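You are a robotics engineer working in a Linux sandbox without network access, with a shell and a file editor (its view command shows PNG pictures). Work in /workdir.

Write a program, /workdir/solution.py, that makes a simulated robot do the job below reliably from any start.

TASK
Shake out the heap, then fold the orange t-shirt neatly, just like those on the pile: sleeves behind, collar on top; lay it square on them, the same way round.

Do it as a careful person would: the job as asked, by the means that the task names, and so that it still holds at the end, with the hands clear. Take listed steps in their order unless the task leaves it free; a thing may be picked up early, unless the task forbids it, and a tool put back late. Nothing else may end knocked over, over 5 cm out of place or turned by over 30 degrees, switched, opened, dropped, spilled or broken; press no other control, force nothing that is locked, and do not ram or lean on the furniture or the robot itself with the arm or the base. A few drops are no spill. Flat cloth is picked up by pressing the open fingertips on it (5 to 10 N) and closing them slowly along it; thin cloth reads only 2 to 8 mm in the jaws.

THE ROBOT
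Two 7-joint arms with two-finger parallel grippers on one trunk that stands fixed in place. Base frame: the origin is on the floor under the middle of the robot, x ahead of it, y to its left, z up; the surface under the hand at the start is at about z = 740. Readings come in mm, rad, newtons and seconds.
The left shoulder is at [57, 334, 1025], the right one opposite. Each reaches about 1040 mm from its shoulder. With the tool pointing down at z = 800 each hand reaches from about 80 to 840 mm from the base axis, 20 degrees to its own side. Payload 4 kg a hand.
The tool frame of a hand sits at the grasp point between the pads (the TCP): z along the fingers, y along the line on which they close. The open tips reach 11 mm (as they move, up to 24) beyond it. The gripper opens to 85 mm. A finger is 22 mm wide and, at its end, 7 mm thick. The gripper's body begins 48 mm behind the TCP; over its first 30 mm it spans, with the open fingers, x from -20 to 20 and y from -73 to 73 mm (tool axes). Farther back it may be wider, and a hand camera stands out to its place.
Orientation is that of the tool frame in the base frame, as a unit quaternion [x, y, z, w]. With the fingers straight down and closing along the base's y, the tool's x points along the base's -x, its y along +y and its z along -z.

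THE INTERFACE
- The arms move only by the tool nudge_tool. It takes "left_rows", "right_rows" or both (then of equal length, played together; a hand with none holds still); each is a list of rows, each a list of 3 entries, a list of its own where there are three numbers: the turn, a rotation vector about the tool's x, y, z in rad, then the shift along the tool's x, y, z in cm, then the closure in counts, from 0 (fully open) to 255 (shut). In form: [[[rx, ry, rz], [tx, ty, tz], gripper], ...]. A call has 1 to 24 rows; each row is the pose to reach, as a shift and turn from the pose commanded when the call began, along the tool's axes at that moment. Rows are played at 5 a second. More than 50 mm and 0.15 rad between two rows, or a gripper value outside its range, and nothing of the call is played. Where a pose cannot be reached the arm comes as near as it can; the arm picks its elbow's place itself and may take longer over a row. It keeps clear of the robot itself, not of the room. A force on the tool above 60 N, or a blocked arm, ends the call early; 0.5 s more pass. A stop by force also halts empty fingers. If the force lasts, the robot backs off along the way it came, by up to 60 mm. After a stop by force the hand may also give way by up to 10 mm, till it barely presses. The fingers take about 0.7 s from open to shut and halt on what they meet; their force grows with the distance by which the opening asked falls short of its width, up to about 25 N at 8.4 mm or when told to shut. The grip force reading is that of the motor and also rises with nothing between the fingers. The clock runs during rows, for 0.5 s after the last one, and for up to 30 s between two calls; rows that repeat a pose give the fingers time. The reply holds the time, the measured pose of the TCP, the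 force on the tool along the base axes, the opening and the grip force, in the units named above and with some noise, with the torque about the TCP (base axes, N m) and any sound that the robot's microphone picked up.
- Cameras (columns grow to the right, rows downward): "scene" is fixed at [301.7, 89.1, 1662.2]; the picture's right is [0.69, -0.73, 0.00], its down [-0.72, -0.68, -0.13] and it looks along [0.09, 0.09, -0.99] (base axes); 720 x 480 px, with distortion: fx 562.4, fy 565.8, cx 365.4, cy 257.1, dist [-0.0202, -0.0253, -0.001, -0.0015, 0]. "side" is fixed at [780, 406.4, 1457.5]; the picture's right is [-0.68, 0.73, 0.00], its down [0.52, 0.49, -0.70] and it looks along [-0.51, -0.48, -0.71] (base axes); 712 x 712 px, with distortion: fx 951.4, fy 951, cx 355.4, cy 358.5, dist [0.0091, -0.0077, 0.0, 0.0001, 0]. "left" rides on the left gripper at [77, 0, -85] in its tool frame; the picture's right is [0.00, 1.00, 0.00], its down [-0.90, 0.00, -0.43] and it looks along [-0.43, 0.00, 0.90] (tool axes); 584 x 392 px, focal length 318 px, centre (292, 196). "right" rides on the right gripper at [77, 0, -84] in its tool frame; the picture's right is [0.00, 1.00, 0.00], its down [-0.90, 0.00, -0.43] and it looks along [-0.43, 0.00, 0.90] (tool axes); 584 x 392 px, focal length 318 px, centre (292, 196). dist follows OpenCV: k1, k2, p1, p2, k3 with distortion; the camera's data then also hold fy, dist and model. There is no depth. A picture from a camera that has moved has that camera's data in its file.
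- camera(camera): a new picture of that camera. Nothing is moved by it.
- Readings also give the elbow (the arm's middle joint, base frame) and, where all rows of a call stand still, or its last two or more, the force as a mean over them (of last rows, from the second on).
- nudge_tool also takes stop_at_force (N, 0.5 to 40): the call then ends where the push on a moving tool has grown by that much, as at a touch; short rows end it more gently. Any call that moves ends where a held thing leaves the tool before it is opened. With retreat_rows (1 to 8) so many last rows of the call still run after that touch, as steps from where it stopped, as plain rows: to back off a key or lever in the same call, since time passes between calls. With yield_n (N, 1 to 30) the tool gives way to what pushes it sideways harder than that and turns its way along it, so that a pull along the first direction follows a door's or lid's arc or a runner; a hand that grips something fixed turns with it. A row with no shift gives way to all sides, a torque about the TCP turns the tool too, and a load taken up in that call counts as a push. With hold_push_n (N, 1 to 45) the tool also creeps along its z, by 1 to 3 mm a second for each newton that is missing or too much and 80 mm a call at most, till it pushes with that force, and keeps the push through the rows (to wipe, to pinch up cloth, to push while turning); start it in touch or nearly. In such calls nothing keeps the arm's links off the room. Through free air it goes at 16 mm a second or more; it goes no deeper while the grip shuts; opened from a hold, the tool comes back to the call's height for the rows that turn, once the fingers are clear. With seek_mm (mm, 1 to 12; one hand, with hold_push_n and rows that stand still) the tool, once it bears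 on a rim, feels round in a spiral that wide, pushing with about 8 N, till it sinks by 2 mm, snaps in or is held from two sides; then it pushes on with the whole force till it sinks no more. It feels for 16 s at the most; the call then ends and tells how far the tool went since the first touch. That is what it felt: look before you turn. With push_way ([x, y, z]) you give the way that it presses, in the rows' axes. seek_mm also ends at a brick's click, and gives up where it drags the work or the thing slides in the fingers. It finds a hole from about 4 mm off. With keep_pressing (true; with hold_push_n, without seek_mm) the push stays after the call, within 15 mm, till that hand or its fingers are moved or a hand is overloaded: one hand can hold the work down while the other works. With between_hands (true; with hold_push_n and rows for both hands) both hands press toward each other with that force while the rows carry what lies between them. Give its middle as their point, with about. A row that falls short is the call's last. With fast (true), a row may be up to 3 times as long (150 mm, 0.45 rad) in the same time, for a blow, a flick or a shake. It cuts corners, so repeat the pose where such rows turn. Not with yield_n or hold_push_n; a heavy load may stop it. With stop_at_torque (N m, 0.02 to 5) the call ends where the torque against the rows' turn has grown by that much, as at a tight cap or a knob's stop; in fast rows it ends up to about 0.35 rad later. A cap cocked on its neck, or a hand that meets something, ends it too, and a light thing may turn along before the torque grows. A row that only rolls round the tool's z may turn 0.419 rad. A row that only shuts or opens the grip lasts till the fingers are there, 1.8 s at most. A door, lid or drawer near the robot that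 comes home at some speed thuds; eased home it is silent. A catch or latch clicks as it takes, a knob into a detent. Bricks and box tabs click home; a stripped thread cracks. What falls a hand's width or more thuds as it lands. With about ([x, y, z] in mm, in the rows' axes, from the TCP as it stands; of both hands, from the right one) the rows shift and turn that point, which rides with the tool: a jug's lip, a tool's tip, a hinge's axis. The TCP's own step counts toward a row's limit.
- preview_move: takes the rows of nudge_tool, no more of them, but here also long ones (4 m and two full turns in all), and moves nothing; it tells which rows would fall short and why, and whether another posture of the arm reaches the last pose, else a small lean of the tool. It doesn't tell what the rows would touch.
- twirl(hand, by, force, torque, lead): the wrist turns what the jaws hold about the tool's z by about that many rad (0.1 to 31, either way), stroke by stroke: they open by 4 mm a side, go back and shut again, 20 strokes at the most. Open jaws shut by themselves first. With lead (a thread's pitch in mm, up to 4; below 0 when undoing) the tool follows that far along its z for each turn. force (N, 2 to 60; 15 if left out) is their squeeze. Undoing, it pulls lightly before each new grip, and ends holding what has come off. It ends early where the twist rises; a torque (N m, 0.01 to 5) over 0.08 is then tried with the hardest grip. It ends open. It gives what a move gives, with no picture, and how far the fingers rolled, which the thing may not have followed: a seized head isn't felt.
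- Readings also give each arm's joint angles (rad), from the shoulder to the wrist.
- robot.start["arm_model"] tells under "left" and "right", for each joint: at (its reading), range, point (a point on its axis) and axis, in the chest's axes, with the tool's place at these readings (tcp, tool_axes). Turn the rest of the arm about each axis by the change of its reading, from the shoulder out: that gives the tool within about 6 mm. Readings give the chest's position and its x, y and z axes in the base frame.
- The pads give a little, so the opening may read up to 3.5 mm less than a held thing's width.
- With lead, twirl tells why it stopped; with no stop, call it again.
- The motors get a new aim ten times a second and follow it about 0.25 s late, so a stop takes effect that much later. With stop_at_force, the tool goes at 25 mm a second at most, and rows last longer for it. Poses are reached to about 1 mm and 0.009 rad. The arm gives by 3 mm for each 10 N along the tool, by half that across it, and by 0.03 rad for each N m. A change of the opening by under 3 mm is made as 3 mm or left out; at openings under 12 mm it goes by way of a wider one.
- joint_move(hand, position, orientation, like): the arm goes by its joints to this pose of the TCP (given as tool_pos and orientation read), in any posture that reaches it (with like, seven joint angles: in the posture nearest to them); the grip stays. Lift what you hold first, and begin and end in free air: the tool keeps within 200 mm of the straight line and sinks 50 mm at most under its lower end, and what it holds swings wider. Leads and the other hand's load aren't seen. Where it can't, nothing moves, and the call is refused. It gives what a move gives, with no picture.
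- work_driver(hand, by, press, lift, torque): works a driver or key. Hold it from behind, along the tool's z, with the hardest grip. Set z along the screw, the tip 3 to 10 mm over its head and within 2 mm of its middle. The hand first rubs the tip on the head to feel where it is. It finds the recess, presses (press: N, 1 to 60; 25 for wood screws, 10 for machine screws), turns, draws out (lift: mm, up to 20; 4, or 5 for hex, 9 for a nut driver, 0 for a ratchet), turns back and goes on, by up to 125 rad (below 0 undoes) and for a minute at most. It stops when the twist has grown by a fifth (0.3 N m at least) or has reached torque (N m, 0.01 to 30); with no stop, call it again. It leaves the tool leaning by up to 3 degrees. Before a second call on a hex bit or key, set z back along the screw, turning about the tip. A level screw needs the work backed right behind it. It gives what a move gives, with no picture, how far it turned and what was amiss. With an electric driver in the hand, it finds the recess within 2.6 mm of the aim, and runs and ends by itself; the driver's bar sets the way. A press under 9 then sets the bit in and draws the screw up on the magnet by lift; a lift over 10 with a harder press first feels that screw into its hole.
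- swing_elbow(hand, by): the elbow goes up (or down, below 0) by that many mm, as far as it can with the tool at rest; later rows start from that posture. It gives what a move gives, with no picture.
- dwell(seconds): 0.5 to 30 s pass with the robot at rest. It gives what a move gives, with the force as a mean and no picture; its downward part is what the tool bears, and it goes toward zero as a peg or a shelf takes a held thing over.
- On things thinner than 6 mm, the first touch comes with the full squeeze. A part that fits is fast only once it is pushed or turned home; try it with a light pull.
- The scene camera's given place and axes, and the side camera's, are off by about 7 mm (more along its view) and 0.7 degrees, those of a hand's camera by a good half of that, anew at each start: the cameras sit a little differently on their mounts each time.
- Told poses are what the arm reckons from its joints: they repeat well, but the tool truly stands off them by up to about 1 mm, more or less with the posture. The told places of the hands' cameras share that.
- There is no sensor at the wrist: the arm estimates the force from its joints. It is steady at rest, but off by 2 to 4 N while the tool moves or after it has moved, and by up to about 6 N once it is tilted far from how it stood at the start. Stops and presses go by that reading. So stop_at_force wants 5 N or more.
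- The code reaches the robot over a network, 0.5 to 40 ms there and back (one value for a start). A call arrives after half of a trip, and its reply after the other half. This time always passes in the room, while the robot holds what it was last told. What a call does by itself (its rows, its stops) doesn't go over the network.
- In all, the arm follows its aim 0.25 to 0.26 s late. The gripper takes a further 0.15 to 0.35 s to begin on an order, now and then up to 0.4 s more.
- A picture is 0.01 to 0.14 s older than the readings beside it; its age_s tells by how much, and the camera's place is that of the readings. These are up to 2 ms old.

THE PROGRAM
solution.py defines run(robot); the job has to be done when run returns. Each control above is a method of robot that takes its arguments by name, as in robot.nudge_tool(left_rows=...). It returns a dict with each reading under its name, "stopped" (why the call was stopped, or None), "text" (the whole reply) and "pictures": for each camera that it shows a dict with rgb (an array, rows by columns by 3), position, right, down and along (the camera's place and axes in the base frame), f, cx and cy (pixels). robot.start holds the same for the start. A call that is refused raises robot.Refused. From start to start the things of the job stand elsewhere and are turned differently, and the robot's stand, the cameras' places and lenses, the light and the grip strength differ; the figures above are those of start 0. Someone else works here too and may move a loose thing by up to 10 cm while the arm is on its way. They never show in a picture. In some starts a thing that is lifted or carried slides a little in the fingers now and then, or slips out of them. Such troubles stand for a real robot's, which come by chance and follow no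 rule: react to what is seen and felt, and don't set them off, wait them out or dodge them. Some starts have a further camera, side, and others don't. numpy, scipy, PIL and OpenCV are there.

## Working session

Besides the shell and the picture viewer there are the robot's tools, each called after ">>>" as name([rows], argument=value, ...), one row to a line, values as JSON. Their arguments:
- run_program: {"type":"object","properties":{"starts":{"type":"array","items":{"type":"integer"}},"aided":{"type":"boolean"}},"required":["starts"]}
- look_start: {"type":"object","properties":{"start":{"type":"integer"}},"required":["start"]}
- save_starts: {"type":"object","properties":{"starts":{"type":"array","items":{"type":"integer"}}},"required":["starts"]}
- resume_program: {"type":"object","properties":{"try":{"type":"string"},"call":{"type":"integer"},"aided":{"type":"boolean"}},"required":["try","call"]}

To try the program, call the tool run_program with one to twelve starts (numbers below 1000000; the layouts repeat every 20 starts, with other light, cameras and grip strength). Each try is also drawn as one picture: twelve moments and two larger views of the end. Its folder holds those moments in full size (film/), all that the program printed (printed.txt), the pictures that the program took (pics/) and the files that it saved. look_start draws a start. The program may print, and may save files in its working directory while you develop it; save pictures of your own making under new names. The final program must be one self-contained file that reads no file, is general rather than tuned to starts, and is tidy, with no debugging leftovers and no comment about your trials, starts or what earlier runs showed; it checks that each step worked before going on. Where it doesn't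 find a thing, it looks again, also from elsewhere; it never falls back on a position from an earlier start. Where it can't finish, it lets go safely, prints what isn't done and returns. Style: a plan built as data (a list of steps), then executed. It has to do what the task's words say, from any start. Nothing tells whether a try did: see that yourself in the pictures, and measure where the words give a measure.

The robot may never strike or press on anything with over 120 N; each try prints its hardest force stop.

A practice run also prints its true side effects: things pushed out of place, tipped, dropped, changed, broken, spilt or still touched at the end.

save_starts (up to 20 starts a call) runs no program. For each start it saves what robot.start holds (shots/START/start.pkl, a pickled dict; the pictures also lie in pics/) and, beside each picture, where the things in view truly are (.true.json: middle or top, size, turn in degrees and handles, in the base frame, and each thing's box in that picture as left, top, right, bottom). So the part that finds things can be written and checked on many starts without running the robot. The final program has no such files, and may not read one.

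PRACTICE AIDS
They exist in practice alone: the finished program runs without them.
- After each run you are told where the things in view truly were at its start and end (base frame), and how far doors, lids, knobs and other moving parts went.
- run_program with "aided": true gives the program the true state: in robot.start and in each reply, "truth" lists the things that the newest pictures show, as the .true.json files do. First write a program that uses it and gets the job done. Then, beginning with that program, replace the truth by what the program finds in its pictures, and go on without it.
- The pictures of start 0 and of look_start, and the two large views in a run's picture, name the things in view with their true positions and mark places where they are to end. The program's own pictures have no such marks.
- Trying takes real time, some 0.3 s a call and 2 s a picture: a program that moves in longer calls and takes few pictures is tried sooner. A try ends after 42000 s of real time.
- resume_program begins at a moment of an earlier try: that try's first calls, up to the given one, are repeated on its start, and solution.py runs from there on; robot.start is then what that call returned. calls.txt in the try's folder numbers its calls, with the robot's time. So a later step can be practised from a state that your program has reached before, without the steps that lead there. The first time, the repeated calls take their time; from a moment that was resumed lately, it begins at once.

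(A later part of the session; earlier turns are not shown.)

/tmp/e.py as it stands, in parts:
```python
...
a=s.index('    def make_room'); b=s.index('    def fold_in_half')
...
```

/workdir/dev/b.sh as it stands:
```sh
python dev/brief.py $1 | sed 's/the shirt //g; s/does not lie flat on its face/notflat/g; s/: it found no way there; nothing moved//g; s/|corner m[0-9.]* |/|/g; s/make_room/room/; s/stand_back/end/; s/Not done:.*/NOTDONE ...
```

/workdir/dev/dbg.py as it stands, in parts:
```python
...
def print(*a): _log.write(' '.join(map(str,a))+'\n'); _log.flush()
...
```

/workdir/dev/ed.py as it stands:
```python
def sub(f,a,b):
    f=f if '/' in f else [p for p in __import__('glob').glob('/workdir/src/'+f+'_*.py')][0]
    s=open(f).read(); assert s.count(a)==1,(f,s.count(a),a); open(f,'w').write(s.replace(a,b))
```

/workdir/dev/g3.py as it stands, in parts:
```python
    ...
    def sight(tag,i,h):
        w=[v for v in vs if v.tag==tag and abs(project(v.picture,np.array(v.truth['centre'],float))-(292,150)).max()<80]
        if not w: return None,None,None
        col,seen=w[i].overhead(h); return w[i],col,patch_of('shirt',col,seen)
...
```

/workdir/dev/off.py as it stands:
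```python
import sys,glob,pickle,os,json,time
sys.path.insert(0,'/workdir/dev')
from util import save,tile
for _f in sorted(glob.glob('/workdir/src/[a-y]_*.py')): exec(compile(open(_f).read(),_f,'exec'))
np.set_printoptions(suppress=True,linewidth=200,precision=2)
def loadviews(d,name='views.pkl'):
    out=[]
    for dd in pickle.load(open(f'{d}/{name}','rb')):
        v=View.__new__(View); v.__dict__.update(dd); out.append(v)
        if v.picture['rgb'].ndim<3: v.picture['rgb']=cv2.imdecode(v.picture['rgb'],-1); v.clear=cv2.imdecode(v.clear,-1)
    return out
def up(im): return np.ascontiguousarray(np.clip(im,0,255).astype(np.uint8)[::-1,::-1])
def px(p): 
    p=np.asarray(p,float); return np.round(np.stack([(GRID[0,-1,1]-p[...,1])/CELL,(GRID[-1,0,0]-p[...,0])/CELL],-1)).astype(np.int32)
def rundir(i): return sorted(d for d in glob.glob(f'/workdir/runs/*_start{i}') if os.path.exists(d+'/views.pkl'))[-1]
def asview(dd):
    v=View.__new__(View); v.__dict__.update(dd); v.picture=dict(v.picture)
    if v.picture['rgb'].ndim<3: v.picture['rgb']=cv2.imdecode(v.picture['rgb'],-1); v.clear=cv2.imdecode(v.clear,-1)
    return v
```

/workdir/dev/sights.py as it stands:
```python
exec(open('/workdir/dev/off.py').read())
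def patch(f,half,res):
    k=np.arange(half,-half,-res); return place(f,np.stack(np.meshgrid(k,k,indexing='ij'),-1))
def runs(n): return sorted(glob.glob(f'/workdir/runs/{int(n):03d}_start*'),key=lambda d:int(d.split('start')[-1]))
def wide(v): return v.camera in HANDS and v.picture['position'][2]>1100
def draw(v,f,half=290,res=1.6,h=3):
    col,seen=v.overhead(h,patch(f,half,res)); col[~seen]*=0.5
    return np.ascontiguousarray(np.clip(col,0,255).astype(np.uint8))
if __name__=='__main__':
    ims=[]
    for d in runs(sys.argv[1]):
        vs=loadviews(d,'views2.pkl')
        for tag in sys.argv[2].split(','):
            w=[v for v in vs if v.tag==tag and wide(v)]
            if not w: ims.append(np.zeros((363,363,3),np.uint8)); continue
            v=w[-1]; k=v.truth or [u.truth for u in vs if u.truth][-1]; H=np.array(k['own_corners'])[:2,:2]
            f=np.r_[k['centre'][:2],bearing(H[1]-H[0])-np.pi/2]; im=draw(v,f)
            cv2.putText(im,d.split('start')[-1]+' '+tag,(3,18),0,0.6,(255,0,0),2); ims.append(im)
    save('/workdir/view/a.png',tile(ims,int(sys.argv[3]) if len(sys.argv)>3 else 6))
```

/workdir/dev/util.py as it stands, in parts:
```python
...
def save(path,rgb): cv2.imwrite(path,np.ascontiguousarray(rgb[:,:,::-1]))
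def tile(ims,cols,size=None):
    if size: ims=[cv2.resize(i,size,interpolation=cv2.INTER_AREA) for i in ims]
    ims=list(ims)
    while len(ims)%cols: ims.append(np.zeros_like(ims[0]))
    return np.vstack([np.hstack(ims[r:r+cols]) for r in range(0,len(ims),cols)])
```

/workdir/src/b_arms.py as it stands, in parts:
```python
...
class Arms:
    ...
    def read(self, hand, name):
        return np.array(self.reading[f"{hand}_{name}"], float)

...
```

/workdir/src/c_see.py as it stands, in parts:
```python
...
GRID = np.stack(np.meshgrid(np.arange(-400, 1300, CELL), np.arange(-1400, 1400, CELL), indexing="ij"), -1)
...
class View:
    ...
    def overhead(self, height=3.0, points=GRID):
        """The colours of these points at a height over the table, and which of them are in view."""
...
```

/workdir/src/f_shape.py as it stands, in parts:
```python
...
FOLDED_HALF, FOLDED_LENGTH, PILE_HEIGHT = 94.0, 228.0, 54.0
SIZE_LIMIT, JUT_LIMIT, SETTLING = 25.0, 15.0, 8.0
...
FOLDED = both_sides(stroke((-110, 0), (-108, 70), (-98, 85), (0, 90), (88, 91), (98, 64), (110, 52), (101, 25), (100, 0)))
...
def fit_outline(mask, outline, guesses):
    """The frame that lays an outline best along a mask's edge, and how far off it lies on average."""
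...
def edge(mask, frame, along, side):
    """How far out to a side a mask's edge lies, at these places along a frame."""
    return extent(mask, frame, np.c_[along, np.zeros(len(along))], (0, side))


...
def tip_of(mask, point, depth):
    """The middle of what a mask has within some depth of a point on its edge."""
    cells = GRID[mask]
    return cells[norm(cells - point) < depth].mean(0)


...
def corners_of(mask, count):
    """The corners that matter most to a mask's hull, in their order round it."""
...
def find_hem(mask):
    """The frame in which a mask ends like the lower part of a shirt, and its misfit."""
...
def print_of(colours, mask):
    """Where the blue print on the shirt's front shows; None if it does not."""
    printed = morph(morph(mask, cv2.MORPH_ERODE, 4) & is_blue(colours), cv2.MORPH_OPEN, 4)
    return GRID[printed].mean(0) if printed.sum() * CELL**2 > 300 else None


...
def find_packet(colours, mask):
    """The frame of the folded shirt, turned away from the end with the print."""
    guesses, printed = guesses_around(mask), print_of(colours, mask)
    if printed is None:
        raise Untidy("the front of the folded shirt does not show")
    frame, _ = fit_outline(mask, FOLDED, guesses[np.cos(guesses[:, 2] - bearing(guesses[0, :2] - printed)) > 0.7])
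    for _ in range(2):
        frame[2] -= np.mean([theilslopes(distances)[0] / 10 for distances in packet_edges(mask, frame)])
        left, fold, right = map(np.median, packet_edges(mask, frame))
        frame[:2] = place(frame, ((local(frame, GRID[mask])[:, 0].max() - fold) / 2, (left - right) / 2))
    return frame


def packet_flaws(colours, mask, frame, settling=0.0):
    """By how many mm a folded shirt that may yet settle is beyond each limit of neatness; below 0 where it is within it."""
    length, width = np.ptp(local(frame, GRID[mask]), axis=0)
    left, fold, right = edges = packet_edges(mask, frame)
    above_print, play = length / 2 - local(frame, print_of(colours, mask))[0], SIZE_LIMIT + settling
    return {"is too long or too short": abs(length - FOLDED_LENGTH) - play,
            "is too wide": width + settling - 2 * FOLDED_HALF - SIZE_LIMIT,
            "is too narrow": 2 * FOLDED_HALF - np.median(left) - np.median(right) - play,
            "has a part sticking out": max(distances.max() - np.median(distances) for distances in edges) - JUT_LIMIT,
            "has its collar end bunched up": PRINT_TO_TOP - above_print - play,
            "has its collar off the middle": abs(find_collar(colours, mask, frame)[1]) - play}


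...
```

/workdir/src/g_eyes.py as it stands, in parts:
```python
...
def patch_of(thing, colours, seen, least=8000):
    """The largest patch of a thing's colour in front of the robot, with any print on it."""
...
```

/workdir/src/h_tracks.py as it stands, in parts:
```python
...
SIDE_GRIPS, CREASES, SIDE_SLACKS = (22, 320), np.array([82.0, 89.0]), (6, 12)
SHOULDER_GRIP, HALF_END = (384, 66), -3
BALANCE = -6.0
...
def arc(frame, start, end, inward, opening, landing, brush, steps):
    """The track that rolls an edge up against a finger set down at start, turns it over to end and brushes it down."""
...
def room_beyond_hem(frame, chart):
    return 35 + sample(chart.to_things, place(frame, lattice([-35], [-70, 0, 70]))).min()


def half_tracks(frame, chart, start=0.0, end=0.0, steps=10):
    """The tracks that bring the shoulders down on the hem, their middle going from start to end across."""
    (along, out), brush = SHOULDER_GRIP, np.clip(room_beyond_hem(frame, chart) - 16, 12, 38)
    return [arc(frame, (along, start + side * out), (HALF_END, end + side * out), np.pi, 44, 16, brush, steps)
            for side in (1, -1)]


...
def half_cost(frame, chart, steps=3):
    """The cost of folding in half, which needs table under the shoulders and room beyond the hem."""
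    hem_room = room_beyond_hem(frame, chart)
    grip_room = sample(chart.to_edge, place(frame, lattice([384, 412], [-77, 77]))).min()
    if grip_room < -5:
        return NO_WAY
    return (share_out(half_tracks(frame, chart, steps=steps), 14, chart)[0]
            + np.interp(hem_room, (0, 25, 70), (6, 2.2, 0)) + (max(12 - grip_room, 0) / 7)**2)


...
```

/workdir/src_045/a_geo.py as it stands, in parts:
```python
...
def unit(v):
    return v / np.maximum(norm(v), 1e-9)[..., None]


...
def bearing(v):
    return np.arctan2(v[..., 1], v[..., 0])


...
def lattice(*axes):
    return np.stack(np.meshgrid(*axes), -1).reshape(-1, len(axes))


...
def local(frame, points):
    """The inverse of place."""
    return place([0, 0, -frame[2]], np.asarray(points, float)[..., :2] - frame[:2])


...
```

```bash
cd /workdir && cat src/i_steps.py src/j_run.py; cat dev/dbg.py dev/none.py dev/two.py
```

```text
# ------------------------------------------------------------------- steps

BESIDE, HEM_MISFIT = 288.0, 6.5
SURVEY = [(-120, 260), (220, 200), (220, -250), (-120, -330)]


class Folder:
    """The looks and actions of the job. A look raises Untidy if the shirt does not lie as it should by then."""

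    def __init__(self, robot):
        self.arms = Arms(robot)
        self.eyes = Eyes(self.arms)
        self.chart = self.eyes.chart
        self.pile = self.frame = self.last_held = None
        self.places, self.open_sides, self.creases = {}, [], []
        self.doubled = False
        self.leeway = -2.0

    def see_pile(self):
        frame, misfit = find_pile(*self.eyes.find("pile", PILE_HEIGHT - 10, 450))
        if misfit > 6:
            raise Setback("the pile does not look like folded shirts")
        self.pile = frame

    def see_shirt(self):
        return self.eyes.find("shirt")

    def see_heap(self):
        return self.eyes.find("shirt", distance=520)

    def see_flat(self):
        sight = self.eyes.find("shirt", 5)
        self.frame, misfit, self.open_sides = find_shirt(sight.mask, self.frame, self.creases)
        if misfit > 8 + self.leeway / 2 or print_of(*sight) is not None:
            raise Untidy("the shirt does not lie flat on its face")
        return sight

    def see_strip(self):
        sight = self.see_flat()
        self.judge(strip_flaws(sight.mask, self.frame))
        return sight

    def see_packet(self, height=12):
        sight = self.eyes.find("shirt", height, 450)
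        self.frame = find_packet(*sight)
        return sight

    def see_pile_and_packet(self):
        self.see_pile()
        sight = self.see_packet()
        self.judge(packet_flaws(*sight, self.frame, SETTLING))
        return sight

    def see_on_pile(self):
        sight = self.see_packet(PILE_HEIGHT + 10)
        self.judge({"does not lie on the pile": norm(local(self.pile, self.frame)) - 40})
        return sight

    def see_result(self):
        sight = self.see_on_pile()
        cells, corner = local(self.pile, GRID[sight.mask]), np.array([FOLDED_LENGTH / 2, FOLDED_HALF])
        off = np.abs([cells.max(0) - corner, cells.min(0) + corner]).max()
        self.judge(packet_flaws(*sight, self.frame) | {"does not lie square on the pile": off - SIZE_LIMIT}, most=0)
        return sight

    def judge(self, flaws, most=np.inf):
        flaw = max(flaws, key=flaws.get)
        if flaws[flaw] > min(self.leeway, most):
            raise Untidy(f"the shirt {flaw}")

    def work_places(self, order=HANDS):
        if order not in self.places:
            self.places[order] = work_places(self.chart, order, self.pile)
        return self.places[order]

    @contextmanager
    def holding(self, job, **reaches):
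        """Pinches the cloth at the starts of a job's tracks, unless things near by have moved; lets go afterwards."""
        approach(self.arms, job)
        for hand in job:
            self.eyes.check_unmoved(hand, reaches)
        pinch(self.arms, job)
        try:
            yield
        except Setback:
            put_down(self.arms, job)
            raise
        let_go(self.arms, poses_of(job, -1))

    def turn_over(self, job):
        with self.holding(job, shirt=150):
            carry(self.arms, job)

    def hang_and_lay(self, options, reach=150, width=None):
        """Lifts the cloth in the best of these ways, perhaps draws it taut, shakes it and lays it out."""
        job, frame = cheapest(options, "lift the shirt")
        with self.holding(job, shirt=reach):
            self.frame, self.eyes.places["shirt"] = frame, place(frame, (235, 0))
            self.creases, self.doubled = [], False
            self.last_held = np.array([track[-2, :2] for track, _ in job.values()])
            try:
                carry(self.arms, job, slice(2, LIFT_ROWS + 1))
                if width:
                    stretch(self.arms, job, LIFT_ROWS, width)
                shake(self.arms, job, LIFT_ROWS, frame[2])
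                carry(self.arms, job, slice(LIFT_ROWS + 1, -1))
            except Setback as setback:
                raise Untidy(setback) from None

    def push(self, job):
        approach(self.arms, job)
        press(self.arms, job)
        carry(self.arms, job, slice(1, -1))
        let_go(self.arms, poses_of(job, -1))

    def survey(self, sight):
        """Charts the free table around the heap and finds the pile."""
        heap = GRID[sight.mask].mean(0)
        self.frame = np.r_[heap, bearing(heap)]
        for spot in place(self.frame, SURVEY):
            view = self.eyes.look_at(np.maximum(spot, [250, -np.inf]))
            self.chart.update(view, sight.mask)
            self.eyes.notice([view])
        self.see_pile()

    def shake_out(self, sight):
        """Hangs the shirt up by its sleeves, shakes it and draws it out over the table, face down and hem last."""
        if self.last_held is None:
            return self.shake_heap(sight)
        for _ in range(6):
            hem, misfit = find_hem(sight.mask)
            if misfit < HEM_MISFIT and not self.doubled:
                grips = end_grips(sight.mask, facing_back(hem, SHIRT_LENGTH))
                if options := self.airings(grips if print_of(*sight) is None else grips[::-1]):
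                    return self.hang_and_lay(options, reach=70, width=400)
            self.untangle(sight)
            sight = self.see_shirt()
        raise Untidy("the shirt did not come open")

    def shake_heap(self, sight):
        """Lifts the heap by its two farthest tips."""
        tips = sorted(farthest_tips(sight.mask), key=lambda tip: norm(tip - SHOULDER["left"][:2])
                      - norm(tip - SHOULDER["right"][:2]))
        self.hang_and_lay(shaking_options(tips, self.work_places(), self.chart)
                          or shaking_options(tips[::-1], self.work_places(), self.chart), reach=45)

    def airings(self, grips, extra=0.0):
        """The ways to hang the shirt from two grips and lay it on a work place, best with them at the collar's end."""
        half = min(norm(grips[0] - grips[1]), 400) / 2
        backward = [(extra + 0.3 * cost, facing_back(frame, 440)) for cost, frame in self.work_places()[:4]]
        forward = [(cost + 2, facing_back(frame, 440)) for cost, frame in backward]
        return (lift_options(grips, backward, HANDS[::-1], half, HEM_LAY, self.chart)
                + lift_options(grips, forward, HANDS, half, HEM_LAY, self.chart))

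    def untangle(self, sight):
        """Airs a folded or tangled shirt by two neighbouring corners, far apart and not those last held."""
        corners, options = [tip_of(sight.mask, corner, 30) for corner in corners_of(sight.mask, 4)], []
        for pair in zip(corners, corners[1:] + corners[:1]):
            width = min(norm(pair[0] - pair[1]), 400)
            extra = 4 * sum(norm(self.last_held - grip).min() < 90 for grip in pair) - width / 40
            if width > 140 and not self.doubled:
                options += self.airings(pair, extra) + self.airings(pair[::-1], extra)
        if options:
            self.hang_and_lay(options, reach=70, width=400)
        else:
            self.gather(sight)

    def gather(self, sight):
        """Picks the shirt up by one end with one hand, even off the pile, and lays it where both hands reach it."""
        cells = GRID[morph(sight.mask, cv2.MORPH_ERODE, 16)]
        on_pile = (np.abs(local(self.pile, cells)) < (95, 55)).all(-1)
        along, left = local(self.frame, cells).T
        best = (along - 0.5 * np.abs(left) + 1000 * (on_pile | (sample(self.chart.room, cells) > 25))).argmax()
        grips, options = place([*cells[best], self.frame[2]], [(0, -1), (0, 1)]), []
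        for cost, frame in self.work_places()[:4]:
            for way in (frame, facing_back(frame, 440)):
                track = lift_tracks(grips, way, 0, HEM_LAY)[0]
                track[:3, 2] += PILE_HEIGHT * on_pile[best]
                lifting, job = give_to_one(track, 2, self.chart)
                options.append((lifting + 0.3 * cost, job, way))
        self.hang_and_lay(options, reach=45)

    def spread(self, sight):
        """Lifts the shirt by the corners of its hem, shakes it and lays it flat."""
        hem, misfit = find_hem(sight.mask)
        if misfit > HEM_MISFIT or print_of(*sight) is not None:
            raise Untidy("the shirt does not lie on its face with its hem open")
        for order in (HANDS, HANDS[::-1]):
            if options := lift_options(end_grips(sight.mask, hem), self.work_places(order), order, 145, HEM_LAY, self.chart):
                return self.hang_and_lay(options)
        raise Untidy("the corners of the hem cannot be had")

    def spread_again(self, sight):
        frame, misfit, _ = find_shirt(sight.mask, self.frame, [])
        if misfit > 7 or shoulder_misfit(sight.mask, frame) > 17:
            self.spread(sight)

    def fold_side(self, sight):
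        """Folds a side and its sleeve over the back; the second side is made to match the first."""
        if not self.open_sides:
            return
        side, creases = max(self.open_sides, key=lambda side: side_cost(self.frame, side, self.chart)), CREASES
        if len(self.open_sides) == 1:
            along = np.arange(30, 361, 15.0)
            out = edge(sight.mask, self.frame, along, -side)
            self.creases = [np.c_[along, -side * out]]
            first = np.polyval(np.polyfit(along, out, 1), SIDE_GRIPS) - CREASES
            creases = CREASES + np.clip(0.5 * first.mean() - first, -8, 8)
        edges = np.clip(edge(sight.mask, self.frame, SIDE_GRIPS, side), (145, 175), (165, 215))
        tracks = side_tracks(self.frame, side, edges, creases)
        cost, job = share_out(tracks, 4, self.chart)
        if cost > EASY:
            job, = cheapest([give_to_one(tracks[1], 4, self.chart)], "fold a sleeve in")
        self.turn_over(job)

    def fold_corner(self, sight):
        """Brings in a corner of the hem that did not follow its side."""
        for side in {1, -1} - set(self.open_sides):
            corner = end_corner(sight.mask, self.frame, side, 0.5)
            if side * local(self.frame, corner)[1] > CREASES[0] + 30:
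                track = corner_track(self.frame, side, local(self.frame, tip_of(sight.mask, corner, 50)))
                return self.turn_over(*cheapest([give_to_one(track, 4, self.chart)], "fold a corner in"))

    def make_room(self, sight):
        """Slides the strip to where both hands can fold it in half, if it does not lie there."""
        for least_gain in (1, 2, 4):
            staying, options = half_cost(self.frame, self.chart, 10), []
            for cost, goal in strip_places(self.chart, self.frame) if staying > AWKWARD + least_gain else ():
                way = strip_sweep(self.frame, goal)
                both, job = share_out([push_track(way, along, 1.5, 0) for along in (90, 340)], 0, self.chart)
                options.append((cost + 0.2 * both, job, goal))
                one, job = give_to_one(push_track(way, STRIP_MIDDLE[0], 1.5, ACROSS), 1, self.chart)
                options.append((cost + 0.2 * one + 2, job, goal))
            options = [option for option in options if option[1] and option[0] < staying - least_gain]
            if not options:
                return
            job, goal = cheapest(options, "slide the shirt")
            self.push(job)
            self.frame, self.eyes.places["shirt"] = goal, place(goal, STRIP_MIDDLE)
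            self.see_flat()

    def fold_in_half(self, sight):
        """Takes the strip by its shoulders and lays them on the hem."""
        start, end = strip_axis(sight.mask, self.frame, (350, 50))
        tracks = half_tracks(self.frame, self.chart, start, end)
        self.turn_over(*cheapest([share_out(tracks, 14, self.chart)], "fold the shirt in half"))
        self.frame, self.doubled = facing_back(self.frame, 70), True
        self.eyes.places["shirt"] = self.frame[:2]

    def line_up(self, sight):
        """Slides the folded shirt beside the pile and turns it the same way round."""
        self.see_pile()
        for lenience in (1, 1, 1.2, 1.5, 2):
            along, left = local(self.pile, self.frame)
            off = np.abs([along, abs(left) - BESIDE, wrap(self.frame[2] - self.pile[2])])
            if (off < lenience * np.array([22, 20, 0.1])).all():
                return
            goals = [np.r_[place(self.pile, (0, side * BESIDE)), self.pile[2]] for side in (1, -1)]
            ways = sorted(((sweep_cost(way, FOLDED[::4], self.chart), way)
                           for goal in goals for way in sweeps(self.frame, goal)), key=cost_of)
            options = []
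            for way_cost, way in ways[:5]:
                for dropped in (0, 4, 7, 9):
                    cost, job = give_to_one(push_track(way[:len(way) - dropped], 0, 4, ACROSS), 4, self.chart)
                    options.append((cost + way_cost + 0.5 * dropped, job, way[-1 - dropped]))
            job, goal = cheapest(options, "slide the folded shirt")
            self.push(job)
            self.eyes.places["shirt"] = goal[:2]
            self.see_packet()
        raise Setback("the folded shirt did not come to lie beside the pile")

    def lay_on_pile(self, sight):
        """Pinches the folded shirt's near edge and draws it up onto the pile."""
        along, left = local(self.pile, self.frame)
        if abs(along) > 50 or abs(abs(left) - BESIDE) > 45:
            self.line_up(sight)
            sight = self.see_packet()
        side = np.sign(local(self.pile, self.frame)[1])
        half = np.median(edge(sight.mask, self.frame, BALANCE + np.arange(-20, 21, 10), -side))
        job, = cheapest([give_to_one(draw_track(self.frame, self.pile, side, half), 50, self.chart)], "reach the pile")
        with self.holding(job, shirt=150, pile=250):
            carry(self.arms, job)
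        self.frame, self.eyes.places["shirt"] = self.pile, self.pile[:2]

    def pat(self, sight):
        job, = cheapest([give_to_one(pat_track(self.pile), 1, self.chart)], "pat the shirt")
        approach(self.arms, job)
        carry(self.arms, job, slice(None))

    def stand_back(self, sight=None):
        withdraw(self.arms)
        for hand in sorted(HANDS, key=lambda hand: self.arms.miss(hand, parked(hand))):
            self.arms.park(hand)


# ---------------------------------------------------------------- the plan
# Each step begins with a look, which also checks the step before it.

Step = namedtuple("Step", "name look act")
PLAN = [
    Step("find the heap, the pile and room to work", Folder.see_shirt, Folder.survey),
    Step("shake out the heap", Folder.see_heap, Folder.shake_out),
    Step("lay the shirt flat on its face", Folder.see_shirt, Folder.spread),
    Step("lay it again if a part is tucked under", Folder.see_shirt, Folder.spread_again),
    Step("fold the first sleeve behind", Folder.see_flat, Folder.fold_side),
    Step("straighten that side", Folder.see_flat, Folder.fold_corner),
    Step("fold the second sleeve behind", Folder.see_flat, Folder.fold_side),
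    Step("straighten that side too", Folder.see_flat, Folder.fold_corner),
    Step("bring the shirt within reach of both hands", Folder.see_strip, Folder.make_room),
    Step("fold it in half, collar on top", Folder.see_flat, Folder.fold_in_half),
    Step("turn it the same way round as the pile", Folder.see_packet, Folder.line_up),
    Step("lay it on the pile", Folder.see_pile_and_packet, Folder.lay_on_pile),
    Step("pat it smooth", Folder.see_on_pile, Folder.pat),
    Step("see that it lies neat and square, and stand back", Folder.see_result, Folder.stand_back),
]
FRESH_START = [step.act for step in PLAN].index(Folder.shake_out)
TRIES_PER_STEP, ROUNDS = 3, 7


def execute(plan, folder):
    """Goes through the steps, trying one again or starting afresh when it must. Returns those not done."""
    index, tries, rounds = 0, 1, 1
    while index < len(plan):
        step = plan[index]
        try:
            step.act(folder, step.look(folder))
            index, tries = index + 1, 1
        except (Setback, ValueError) as setback:
            print(f"While about to {step.name}: {setback}")
            withdraw(folder.arms)
            if tries < TRIES_PER_STEP and not isinstance(setback, Untidy):
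                tries += 1
            elif rounds < ROUNDS and index > 0:
                index, tries, rounds = FRESH_START, 1, rounds + 1
                folder.leeway += 1.5
            else:
                break
    return plan[index:]


def run(robot):
    folder = Folder(robot)
    if left_over := execute(PLAN, folder):
        print("Not done:", "; ".join(step.name for step in left_over))
        with suppress(Setback):
            folder.stand_back()
    else:
        print("The orange t-shirt lies folded on the pile.")


import time, pickle
_log=open('log.txt','w'); _t=[time.time()]
def print(*a): _log.write(' '.join(map(str,a))+'\n'); _log.flush()
np.set_printoptions(suppress=True,linewidth=200,precision=2)
def show(arms,tag=''):
    l=arms.reading; t=time.time(); d=t-_t[0]; _t[0]=t
    print(f'[{d:3.0f}]',tag,'t',l['time_s'],*[f"{h[0]} p{np.round(arms.pose(h)[:3]).astype(int)} F{l[h+'_ft_force']} w{l[h+'_width']}" for h in HANDS])
def shirt_truth(rep):
    t=rep.get('truth')
    if isinstance(t,dict): t=t.get('things',t)
    for k in t or []:
        if 'orange' in k['name']: return k
_views=[]; _tag=['']; _F=[]
def _picture(self,camera):
    rep=self.arms.robot.camera(camera=camera); v=View(rep['pictures'][camera],self.arms,camera); v.correct(self.mounts.get(camera,np.zeros(2)))
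    v.truth=shirt_truth(rep); v.tag=_tag[0]; v.camera=camera; v.tip=self.arms.pose(camera) if camera in HANDS else None; v.look=None; _views.append(v.__dict__); return v
Eyes.picture=_picture
_move=Arms.move
def _logged(self,paths,fast=False,**k):
    r=_move(self,paths,fast,**k); m={h:round(self.miss(h,np.atleast_2d(p)[-1])) for h,p in paths.items()}
    if r or max(m.values())>14: print('   !move',r and r.split(';')[0],m,'fast' if fast or k else '',*[self.read(h,'joint angles') for h in paths])
    return r
Arms.move=_logged
def _traced(name):
    f=globals()[name]
    def g(arms,*a,**k):
        try: return f(arms,*a,**k)
        finally: show(arms,name)
    globals()[name]=g
for _n in ('approach','press','pinch','carry','shake','let_go','stretch','put_down'): _traced(_n)
_approach=approach
def approach(arms,job):
    print('JOB',*[f"{h[0]} {t[0,:2].round()} {s} lean {norm(follow(h,t[1],*s[:3])[4:6]):.2f}>{norm(follow(h,t[-2],*s[:3])[4:6]):.2f}" for h,(t,s) in job.items()]); _approach(arms,job)
_cheapest=cheapest
def cheapest(options,purpose):
    r=_cheapest(options,purpose); print('cost',round(min(o[0] for o in options if o[1]),1),purpose,*r[1:]); return r
_find_shirt=find_shirt
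def find_shirt(m,*g):
    r=_find_shirt(m,*g); a=np.array([20,60,100,160,220,280,330,370]); print('flat',r[0],r[1],r[2],'L',edge(m,r[0],a,1),'R',edge(m,r[0],a,-1)); return r
_find_hem=find_hem
def find_hem(m):
    r=_find_hem(m); print('NOTE hem',round(float(r[1]),1)); return r
_judge=Folder.judge
def _judged(self,flaws,**k):
    print('NOTE',str([int(round(v)) for v in flaws.values()]).replace(' ',''))
    if len(flaws)>5: print('on pile',local(self.pile,self.frame).round(),round(np.degrees(wrap(self.frame[2]-self.pile[2])),1))
    _judge(self,flaws,**k)
Folder.judge=_judged
def _noted(name):
    f=getattr(Folder,name)
    def g(self,*a,**k):
        if name.startswith('see'):
            try: return f(self,*a,**k)
            finally: _views[-1].update(look=name,frame=None if self.frame is None else self.frame.copy(),pile=self.pile)
        print('NOTE',name); return f(self,*a,**k)
    g.__name__=name; setattr(Folder,name,g)
for _n in ('untangle','gather','see_shirt','see_flat','see_packet','see_pile'): _noted(_n)
def _step(s):
    def look(F):
        _F[:]=[F]; _tag[0]=s.act.__name__; print('==',_tag[0]); return getattr(F,s.look.__name__)()
    return Step(s.name,look,s.act)
PLAN=[_step(s) for s in PLAN]
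_run=run
def run(robot):
    try: _run(robot)
    finally:
        F=_F[0]; pickle.dump((F.chart.room,F.chart.to_things,F.pile,F.chart.to_edge),open('state.pkl','wb'))
        for v in _views: v['picture']=dict(v['picture'],rgb=cv2.imencode('.png',v['picture']['rgb'])[1]); v['clear']=cv2.imencode('.png',v['clear'])[1]
        pickle.dump(_views,open('views2.pkl','wb'))

ROUNDS=2
```

```bash
cd /workdir && grep -n -A22 "== fold_in_half" runs/050_start147/log.txt | cut -c1-220 | head -70; cat dev/pk.py; cat dev/f.sh; cat dev/r.sh
```

```text
66:== fold_in_half
67-flat [ 469.08 -608.59    0.86] 1.5971863 [] L [78. 79. 81. 83. 89. 88. 84. 74.] R [87. 77. 87. 88. 86. 82. 76. 73.]
68-cost 3.0 fold the shirt in half
69-JOB l [ 682. -256.] [-3.14  0.    0.    0.45] lean 0.56>1.15 r [ 782. -343.] [-3.14  0.    0.    0.45] lean 0.14>0.35
70-[ 63] approach t 248.3 l p[ 682 -257  856] F[0.9, 1.6, 0.3] w44.1 r p[ 783 -343  853] F[-1.0, -1.0, -2.1] w44.1
71-[ 15] press t 250.1 l p[ 682 -257  748] F[-0.8, 2.3, 4.4] w44.1 r p[ 783 -344  746] F[0.0, -0.8, 4.3] w44.1
72-[131] press t 256.4 l p[ 683 -256  748] F[-0.7, 2.3, 4.2] w44.1 r p[ 770 -358  745] F[2.8, 0.5, 6.5] w4.9
73-[130] press t 262.8 l p[ 684 -257  748] F[-0.8, 3.5, 6.4] w44.5 r p[ 770 -358  745] F[2.7, 0.6, 6.3] w4.9
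74-[ 89] pinch t 267.2 l p[ 678 -258  768] F[-0.4, 1.7, -0.4] w44.5 r p[ 770 -358  745] F[0.9, 0.9, 7.6] w4.9
75-While about to fold it in half, collar on top: the fingers took no cloth
76-[ 53] let_go t 271.8 l p[ 678 -258  918] F[0.9, 2.3, -0.2] w58.5 r p[ 769 -359  890] F[0.6, -0.5, -0.2] w58.5
77:== fold_in_half
78-flat [ 467.19 -611.58    0.86] 3.3246832 [] L [81. 81. 81. 85. 90. 89. 85. 72.] R [89. 80. 87. 88. 86. 82. 78. 70.]
79-cost 2.9 fold the shirt in half
80-JOB l [ 681. -260.] [-3.14  0.    0.    0.45] lean 0.57>1.16 r [ 781. -346.] [-3.14  0.    0.    0.45] lean 0.13>0.35
81-[ 20] approach t 284.8 l p[ 682 -260  858] F[0.7, 1.8, -0.3] w44.1 r p[ 781 -346  852] F[-0.4, -0.9, -0.9] w43.7
82-[ 13] press t 286.6 l p[ 683 -261  748] F[-0.6, 2.3, 4.0] w44.1 r p[ 781 -346  744] F[1.0, -0.1, 4.2] w44.1
83-[118] press t 292.9 l p[ 681 -260  748] F[-0.7, 3.9, 5.1] w44.1 r p[ 768 -362  745] F[1.6, -0.6, 4.7] w3.0
84-[143] press t 298.7 l p[ 683 -260  748] F[-0.9, 3.4, 5.5] w44.5 r p[ 767 -362  745] F[0.5, 0.2, 4.8] w3.0
85-[ 93] pinch t 301.6 l p[ 671 -274  746] F[2.3, 5.3, 6.8] w1.1 r p[ 768 -362  745] F[0.6, 0.3, 4.7] w3.0
86-[134] carry t 306.9 l p[ 411 -572  760] F[2.1, 3.8, 1.1] w1.1 r p[ 514 -658  758] F[1.1, 0.1, 0.2] w3.0
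87-[ 45] let_go t 310.6 l p[ 412 -567  899] F[2.1, 2.7, 1.2] w58.5 r p[ 516 -654  893] F[-1.2, -0.8, -1.0] w58.5
88-== line_up
89-cost 2.0 slide the folded shirt [ 353.94 -457.63    6.29]
90-JOB r [ 516. -562.] [0.   0.3  0.   0.45] lean 0.30>0.30
91-[ 57] approach t 343.7 l p[ 378  431 1081] F[0.2, 1.4, 0.6] w85.1 r p[ 516 -561  856] F[0.0, -1.2, 1.2] w76.4
92-[ 19] press t 345.2 l p[ 378  431 1081] F[-0.2, 1.1, 0.8] w85.1 r p[ 516 -563  749] F[-1.0, -1.4, 3.3] w76.4
93-[111] carry t 350.5 l p[ 378  431 1081] F[-0.3, 0.9, 0.7] w85.1 r p[ 355 -456  747] F[1.1, 3.1, 5.4] w74.9
94-[ 30] let_go t 353.6 l p[ 378  431 1081] F[0.2, 0.9, 1.3] w85.1 r p[ 353 -459  900] F[-1.0, 0.6, -0.4] w84.7
95-== lay_on_pile
96-NOTE [-32,-26,-16,-11,-45,-31]
97-on pile [  1. 285.] -3.0
98-cost 0.6 reach the pile
99-JOB r [ 345. -529.] [ 0.   -0.3   0.    0.45] lean 0.58>0.30
exec(open('/workdir/dev/sights.py').read().split("if __name__")[0])
# usage: pk.py runs starts|all tags : a column per start, a row per tag (tag:n for the n-th look), in the found frame
cols=[]; N=int(os.environ.get('N',270))
for n in sys.argv[1].split(','):
  for d in runs(n):
    s=d.split('start')[-1]
    if sys.argv[2]!='all' and s not in sys.argv[2].split(','): continue
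    vs=pickle.load(open(d+'/views2.pkl','rb')); ims=[]
    for tag in sys.argv[3].split(','):
        tag,i=(tag+':0').split(':')[:2]; w=[v for v in vs if v['tag']==tag and v['look'] and v['look']!='see_pile']
        try: v=asview(w[int(i)])
        except IndexError: ims.append(np.zeros((N,N,3),np.uint8)); continue
        if v.look=='see_packet': h=66 if tag=='stand_back' else 12; half=165; f=v.pile if h>60 else v.frame
        else: h=5; half=250 if v.look=='see_flat' else 330; f=np.r_[place(v.frame,(215,0)),v.frame[2]]
        im=np.ascontiguousarray(draw(v,f,half,2*half/N,h)[:N,:N]); k=N/2/half
        if h>60: cv2.rectangle(im,(int(N/2-94.5*k),int(N/2-114*k)),(int(N/2+94.5*k),int(N/2+114*k)),(0,0,255),1)
        cv2.putText(im,s,(3,18),0,0.6,(255,0,0),2); ims.append(im)
    cols.append(np.vstack(ims))
save('/workdir/view/a.png',tile(cols,int(sys.argv[4]) if len(sys.argv)>4 else len(cols)))
for d in runs/$1_*; do echo -n "${d#runs/} "; sed -n '/== make_room/,$p' $d/log.txt | grep -E "^NOTE \[.*,|^on pile" | tr '\n' ' ' | sed 's/NOTE//g; s/on pile//g; s/  */ /g'; echo; done
sh dev/b.sh $1 2000 | sed -E 's/ w[0-9./]+//g; s/\|spread_again m[0-9.]+ \|/|/; s/ on pile \[[^]]*28[0-9]\.\] [-0-9.]+//; s/\|pat \[[-0-9]+\] c[0-9.]+ \|end \[[-0-9]+\]/|end/; s/ \| \|shake/ shake/; s/ m[0-4]\.[0-9]//g' | cut -c1-${2:-600}
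```

```bash
cd /workdir && for d in runs/04[5-9]_* runs/050_*; do [ -f $d/log.txt ] || continue; a=$(grep -A1 "== fold_in_half" $d/log.txt | grep flat | head -1 | sed -E 's/.*L \[(.*)\] R \[(.*)\]/\1 | \2/' | awk '{print $7,$8,"|",$16,$17}'); b=$(sed -n '/== fold_in_half/,/== line_up/p' $d/log.txt | grep -E " pinch" | head -1 | grep -oE " w[0-9.]+" | tr -d '\n'); n=$(sed -n '/== fold_in_half/,/== line_up/p' $d/log.txt | grep -c " press"); l=$(sed -n '/== fold_in_half/,/== line_up/p' $d/log.txt | grep JOB | head -1| grep -oE "lean [0-9.]+" | tr '\n' ' '); [ -n "$a" ] && echo "${d#runs/} $a $b n$n $l"; done; cat dev/sights.py | head -40
```

```text
045_start121 88. 86. | 94. 96.  w4.1 w6.5 n1 lean 0.07 lean 0.31 
045_start122 86. 89. | 99. 101.  w6.1 w6.5 n1 lean 0.10 lean 0.31 
045_start125 94. 90. | 86. 85.  w4.0 w2.0 n1 lean 0.32 lean 0.31 
045_start126 90. 86. | 85. 93.  w4.0 w4.0 n1 lean 0.55 lean 0.07 
045_start129 101. 98. | 98. 94.  w3.6 w5.6 n1 lean 0.62 lean 0.15 
045_start134 80. 80. | 97. 95.  w4.7 w5.0 n1 lean 0.70 lean 0.07 
045_start135 89. 90. | 85. 82.  w3.9 w4.5 n1 lean 0.73 lean 0.07 
045_start136 90. 90. | 94. 94.  w4.8 w6.4 n1 lean 0.30 lean 0.07 
045_start137 94. 94. | 82. 81.  w5.3 w4.3 n1 lean 0.44 lean 0.07 
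045_start138 86. 86. | 98. 95.  w6.4 w2.0 n1 lean 0.31 lean 0.28 
045_start139 93. 92. | 98. 101.  w4.0 w4.8 n1 lean 0.31 lean 0.31 
050_start124 110. 108. | 84. 84.  w4.8 w4.8 n1 lean 0.07 lean 0.31 
050_start146 96. 93. | 84. 82.  w4.0 w5.3 n1 lean 0.59 lean 0.07 
050_start147 84. 74. | 76. 73.  w44.5 w4.9 n6 lean 0.56 lean 0.14 
050_start149 89. 89. | 89. 88.  w6.7 w6.0 n3 lean 0.52 lean 0.07 
050_start150 97. 99. | 83. 85.  w5.5 w7.2 n1 lean 0.31 lean 0.07 
050_start151 86. 91. | 92. 93.  w3.3 w4.4 n1 lean 0.31 lean 0.31 
050_start153 90. 89. | 88. 91.  w4.3 w4.3 n1 lean 0.31 lean 0.07 
050_start154 83. 83. | 94. 95.  w4.5 w3.9 n1 lean 0.64 lean 0.07 
050_start155 94. 95. | 82. 84.  w4.0 w4.0 n1 lean 0.44 lean 0.07 
050_start157 96. 95. | 84. 85.  w4.5 w4.8 n2 lean 0.45 lean 0.07 
050_start158 95. 95. | 84. 84.  w4.0 w4.3 n1 lean 0.31 lean 0.14 
exec(open('/workdir/dev/off.py').read())
def patch(f,half,res):
    k=np.arange(half,-half,-res); return place(f,np.stack(np.meshgrid(k,k,indexing='ij'),-1))
def runs(n): return sorted(glob.glob(f'/workdir/runs/{int(n):03d}_start*'),key=lambda d:int(d.split('start')[-1]))
def wide(v): return v.camera in HANDS and v.picture['position'][2]>1100
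def draw(v,f,half=290,res=1.6,h=3):
    col,seen=v.overhead(h,patch(f,half,res)); col[~seen]*=0.5
    return np.ascontiguousarray(np.clip(col,0,255).astype(np.uint8))
if __name__=='__main__':
    ims=[]
    for d in runs(sys.argv[1]):
        vs=loadviews(d,'views2.pkl')
        for tag in sys.argv[2].split(','):
            w=[v for v in vs if v.tag==tag and wide(v)]
            if not w: ims.append(np.zeros((363,363,3),np.uint8)); continue
            v=w[-1]; k=v.truth or [u.truth for u in vs if u.truth][-1]; H=np.array(k['own_corners'])[:2,:2]
            f=np.r_[k['centre'][:2],bearing(H[1]-H[0])-np.pi/2]; im=draw(v,f)
            cv2.putText(im,d.split('start')[-1]+' '+tag,(3,18),0,0.6,(255,0,0),2); ims.append(im)
    save('/workdir/view/a.png',tile(ims,int(sys.argv[3]) if len(sys.argv)>3 else 6))
```

```bash
cd /workdir && cat dev/off.py | head -30; cat > dev/w11.py <<'E'
exec(open('/workdir/dev/sights.py').read().split("if __name__")[0])
ims=[]
for d in sorted(glob.glob('/workdir/runs/0[3-5]*_start*')):
    if not os.path.exists(d+'/views2.pkl') or not os.path.exists(d+'/log.txt'): continue
    if 'untangle' not in open(d+'/log.txt').read(): continue
    vs=pickle.load(open(d+'/views2.pkl','rb'))
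    w=[v for v in vs if v['tag']=='shake_out' and v.get('look')=='see_shirt']
    for v in w:
        try: v=asview(v)
        except Exception as e: continue
        col,seen=v.overhead(3); m=patch_of('shirt',col,seen)
        if m is None: continue
        hem,mis=find_hem(m); f=np.r_[GRID[m].mean(0),hem[2]]
        im=draw(v,f,320,640/170)[:170,:170].copy()
        cv2.putText(im,f"{mis:.1f} {m.sum()*4/1000:.0f}",(3,14),0,0.5,(255,0,0),2)
        cv2.putText(im,d.split('/')[-1].replace('_start','/'),(3,165),0,0.4,(0,0,255),1); ims.append((mis,im))
ims=[i for m,i in sorted(ims,key=lambda x:x[0]) if 3<m<10]
print(len(ims)); save('/workdir/view/a.png',tile(ims[:60],10))
E
python dev/w11.py
```

```text
import sys,glob,pickle,os,json,time
sys.path.insert(0,'/workdir/dev')
from util import save,tile
for _f in sorted(glob.glob('/workdir/src/[a-y]_*.py')): exec(compile(open(_f).read(),_f,'exec'))
np.set_printoptions(suppress=True,linewidth=200,precision=2)
def loadviews(d,name='views.pkl'):
    out=[]
    for dd in pickle.load(open(f'{d}/{name}','rb')):
        v=View.__new__(View); v.__dict__.update(dd); out.append(v)
        if v.picture['rgb'].ndim<3: v.picture['rgb']=cv2.imdecode(v.picture['rgb'],-1); v.clear=cv2.imdecode(v.clear,-1)
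    return out
def up(im): return np.ascontiguousarray(np.clip(im,0,255).astype(np.uint8)[::-1,::-1])
def px(p): 
    p=np.asarray(p,float); return np.round(np.stack([(GRID[0,-1,1]-p[...,1])/CELL,(GRID[-1,0,0]-p[...,0])/CELL],-1)).astype(np.int32)
def rundir(i): return sorted(d for d in glob.glob(f'/workdir/runs/*_start{i}') if os.path.exists(d+'/views.pkl'))[-1]
def asview(dd):
    v=View.__new__(View); v.__dict__.update(dd); v.picture=dict(v.picture)
    if v.picture['rgb'].ndim<3: v.picture['rgb']=cv2.imdecode(v.picture['rgb'],-1); v.clear=cv2.imdecode(v.clear,-1)
    return v
47
```

View /workdir/view/a.png

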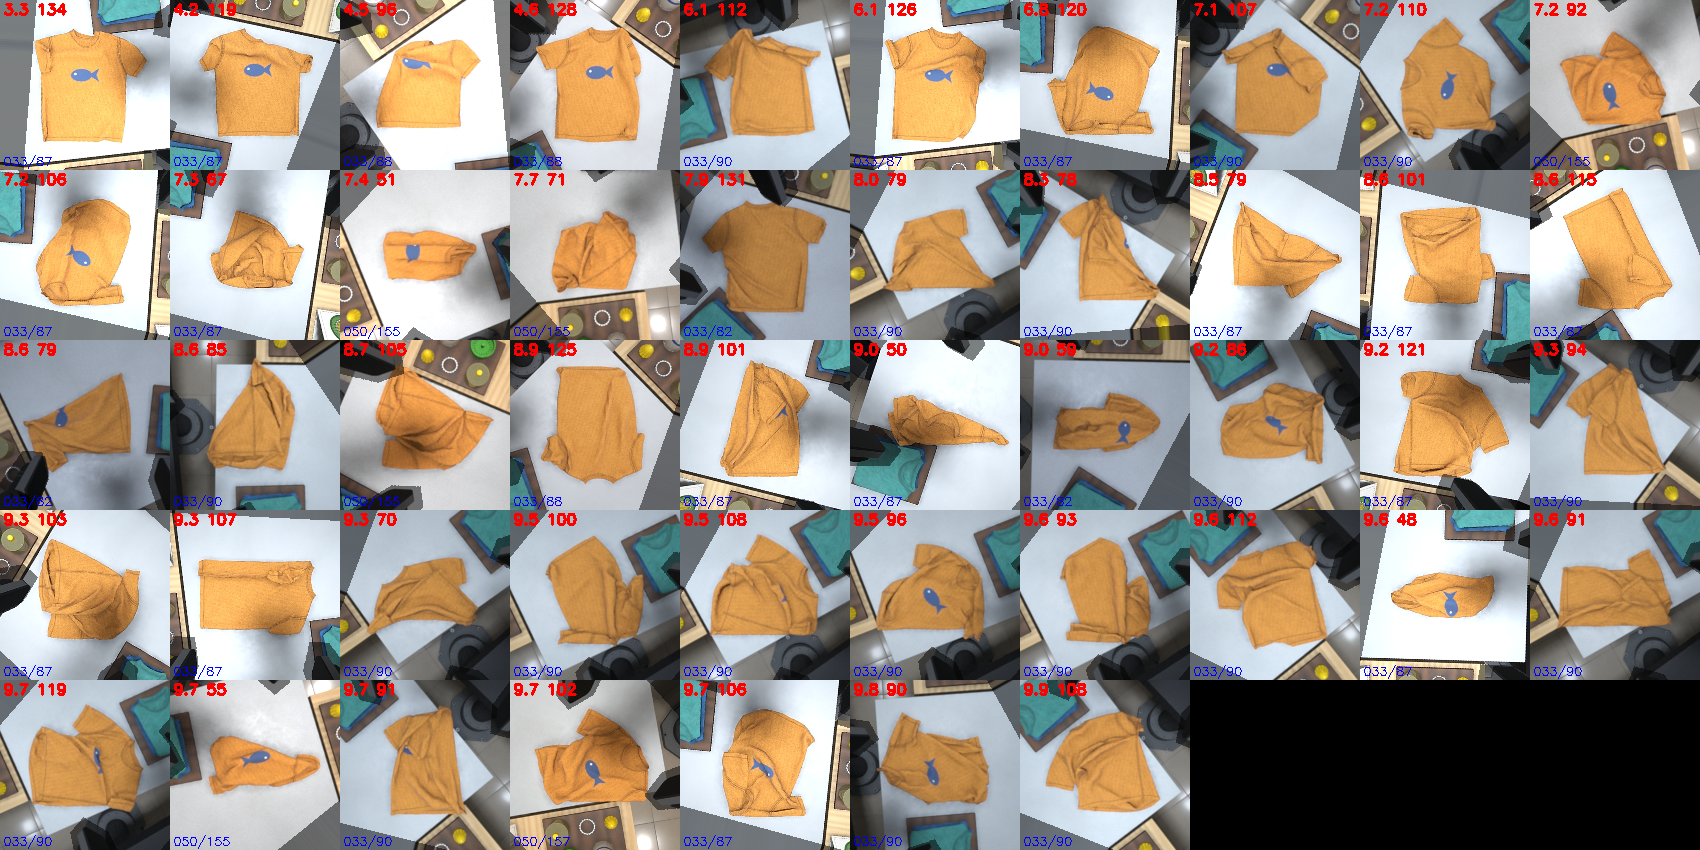

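```bash
cd /workdir && cp -r src src_053 && cat dev/ed.py && python - <<'E'
exec(open('dev/ed.py').read())
sub('f','''    """Where the blue print on the shirt's front shows; None if it does not."""''','''    """The places where the blue print across the shirt's front shows; None if it does not."""''')
sub('f','return GRID[printed].mean(0) if printed.sum()','return GRID[printed] if printed.sum()')
sub('f','''    frame, _ = fit_outline(mask, FOLDED, guesses[np.cos(guesses[:, 2] - bearing(guesses[0, :2] - printed)) > 0.7])
''','''    to_collar = bearing(guesses[0, :2] - printed.mean(0))
    frame, _ = fit_outline(mask, FOLDED, guesses[np.cos(guesses[:, 2] - to_collar) > 0.7])
''')
sub('f','local(frame, print_of(colours, mask))[0], SIZE_LIMIT','local(frame, print_of(colours, mask))[:, 0].mean(), SIZE_LIMIT')
sub('i','''        """Airs a folded or tangled shirt by two neighbouring corners, far apart and not those last held."""
        corners, options = [tip_of(sight.mask, corner, 30) for corner in corners_of(sight.mask, 4)], []
''','''        """Airs a tangled shirt by two neighbouring corners: far apart, in line with its print, not those last held."""
        corners = [tip_of(sight.mask, corner, 30) for corner in corners_of(sight.mask, 4)]
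        printed, options = print_of(*sight), []
''')
sub('i','''for grip in pair) - width / 40
''','''for grip in pair) - width / 40
            if printed is not None:
                extra -= np.ptp(printed @ unit(pair[0] - pair[1])) / 12
''')
sub('h','''def half_tracks(frame, chart, start=0.0, end=0.0, steps=10):''','''def half_tracks(frame, chart, start=0.0, end=0.0, half=FOLDED_HALF, steps=10):''')
sub('h','''    (along, out), brush = SHOULDER_GRIP, np.clip(room_beyond_hem(frame, chart) - 16, 12, 38)
    return [arc(frame, (along, start + side * out), (HALF_END, end + side * out), np.pi, 44, 16, brush, steps)
''','''    out, brush = np.clip(half - 20, 54, 66), np.clip(room_beyond_hem(frame, chart) - 16, 12, 38)
    return [arc(frame, (HALF_START, start + side * out), (HALF_END, end + side * out), np.pi, 44, 16, brush, steps)
''')
sub('h','SHOULDER_GRIP, HALF_END = (384, 66), -3','HALF_START, HALF_END = 384, -3')
sub('h','lattice([384, 412], [-77, 77])','lattice([HALF_START, HALF_START + 28], [-77, 77])')
sub('i','''        tracks = half_tracks(self.frame, self.chart, start, end)
''','''        half = np.mean([edge(sight.mask, self.frame, [370], side) for side in (1, -1)])
        tracks = half_tracks(self.frame, self.chart, start, end, half)
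''')
E
grep -n "SHOULDER_GRIP\|print_of" src/*.py dev/dbg.py; cat src/[a-y]_*.py > /tmp/s.py; python -m pyflakes /tmp/s.py; awk 'length>120{print FILENAME": "FNR": "length}' src/*.py
```

```text
def sub(f,a,b):
    f=f if '/' in f else [p for p in __import__('glob').glob('/workdir/src/'+f+'_*.py')][0]
    s=open(f).read(); assert s.count(a)==1,(f,s.count(a),a); open(f,'w').write(s.replace(a,b))
src/f_shape.py:114:def print_of(colours, mask):
src/f_shape.py:145:    guesses, printed = guesses_around(mask), print_of(colours, mask)
src/f_shape.py:161:    above_print, play = length / 2 - local(frame, print_of(colours, mask))[:, 0].mean(), SIZE_LIMIT + settling
src/i_steps.py:36:        if misfit > 8 + self.leeway / 2 or print_of(*sight) is not None:
src/i_steps.py:136:                if options := self.airings(grips if print_of(*sight) is None else grips[::-1]):
src/i_steps.py:160:        printed, options = print_of(*sight), []
src/i_steps.py:191:        if misfit > HEM_MISFIT or print_of(*sight) is not None:
src/c_see.py: 73: 125
src/d_plan.py: 36: 122
src/e_do.py: 75: 124
src/e_do.py: 108: 121
src/f_shape.py: 26: 122
src/f_shape.py: 158: 124
src/g_eyes.py: 102: 122
src/g_eyes.py: 108: 122
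src/i_steps.py: 194: 125
python3.13: No module named pyflakes
```

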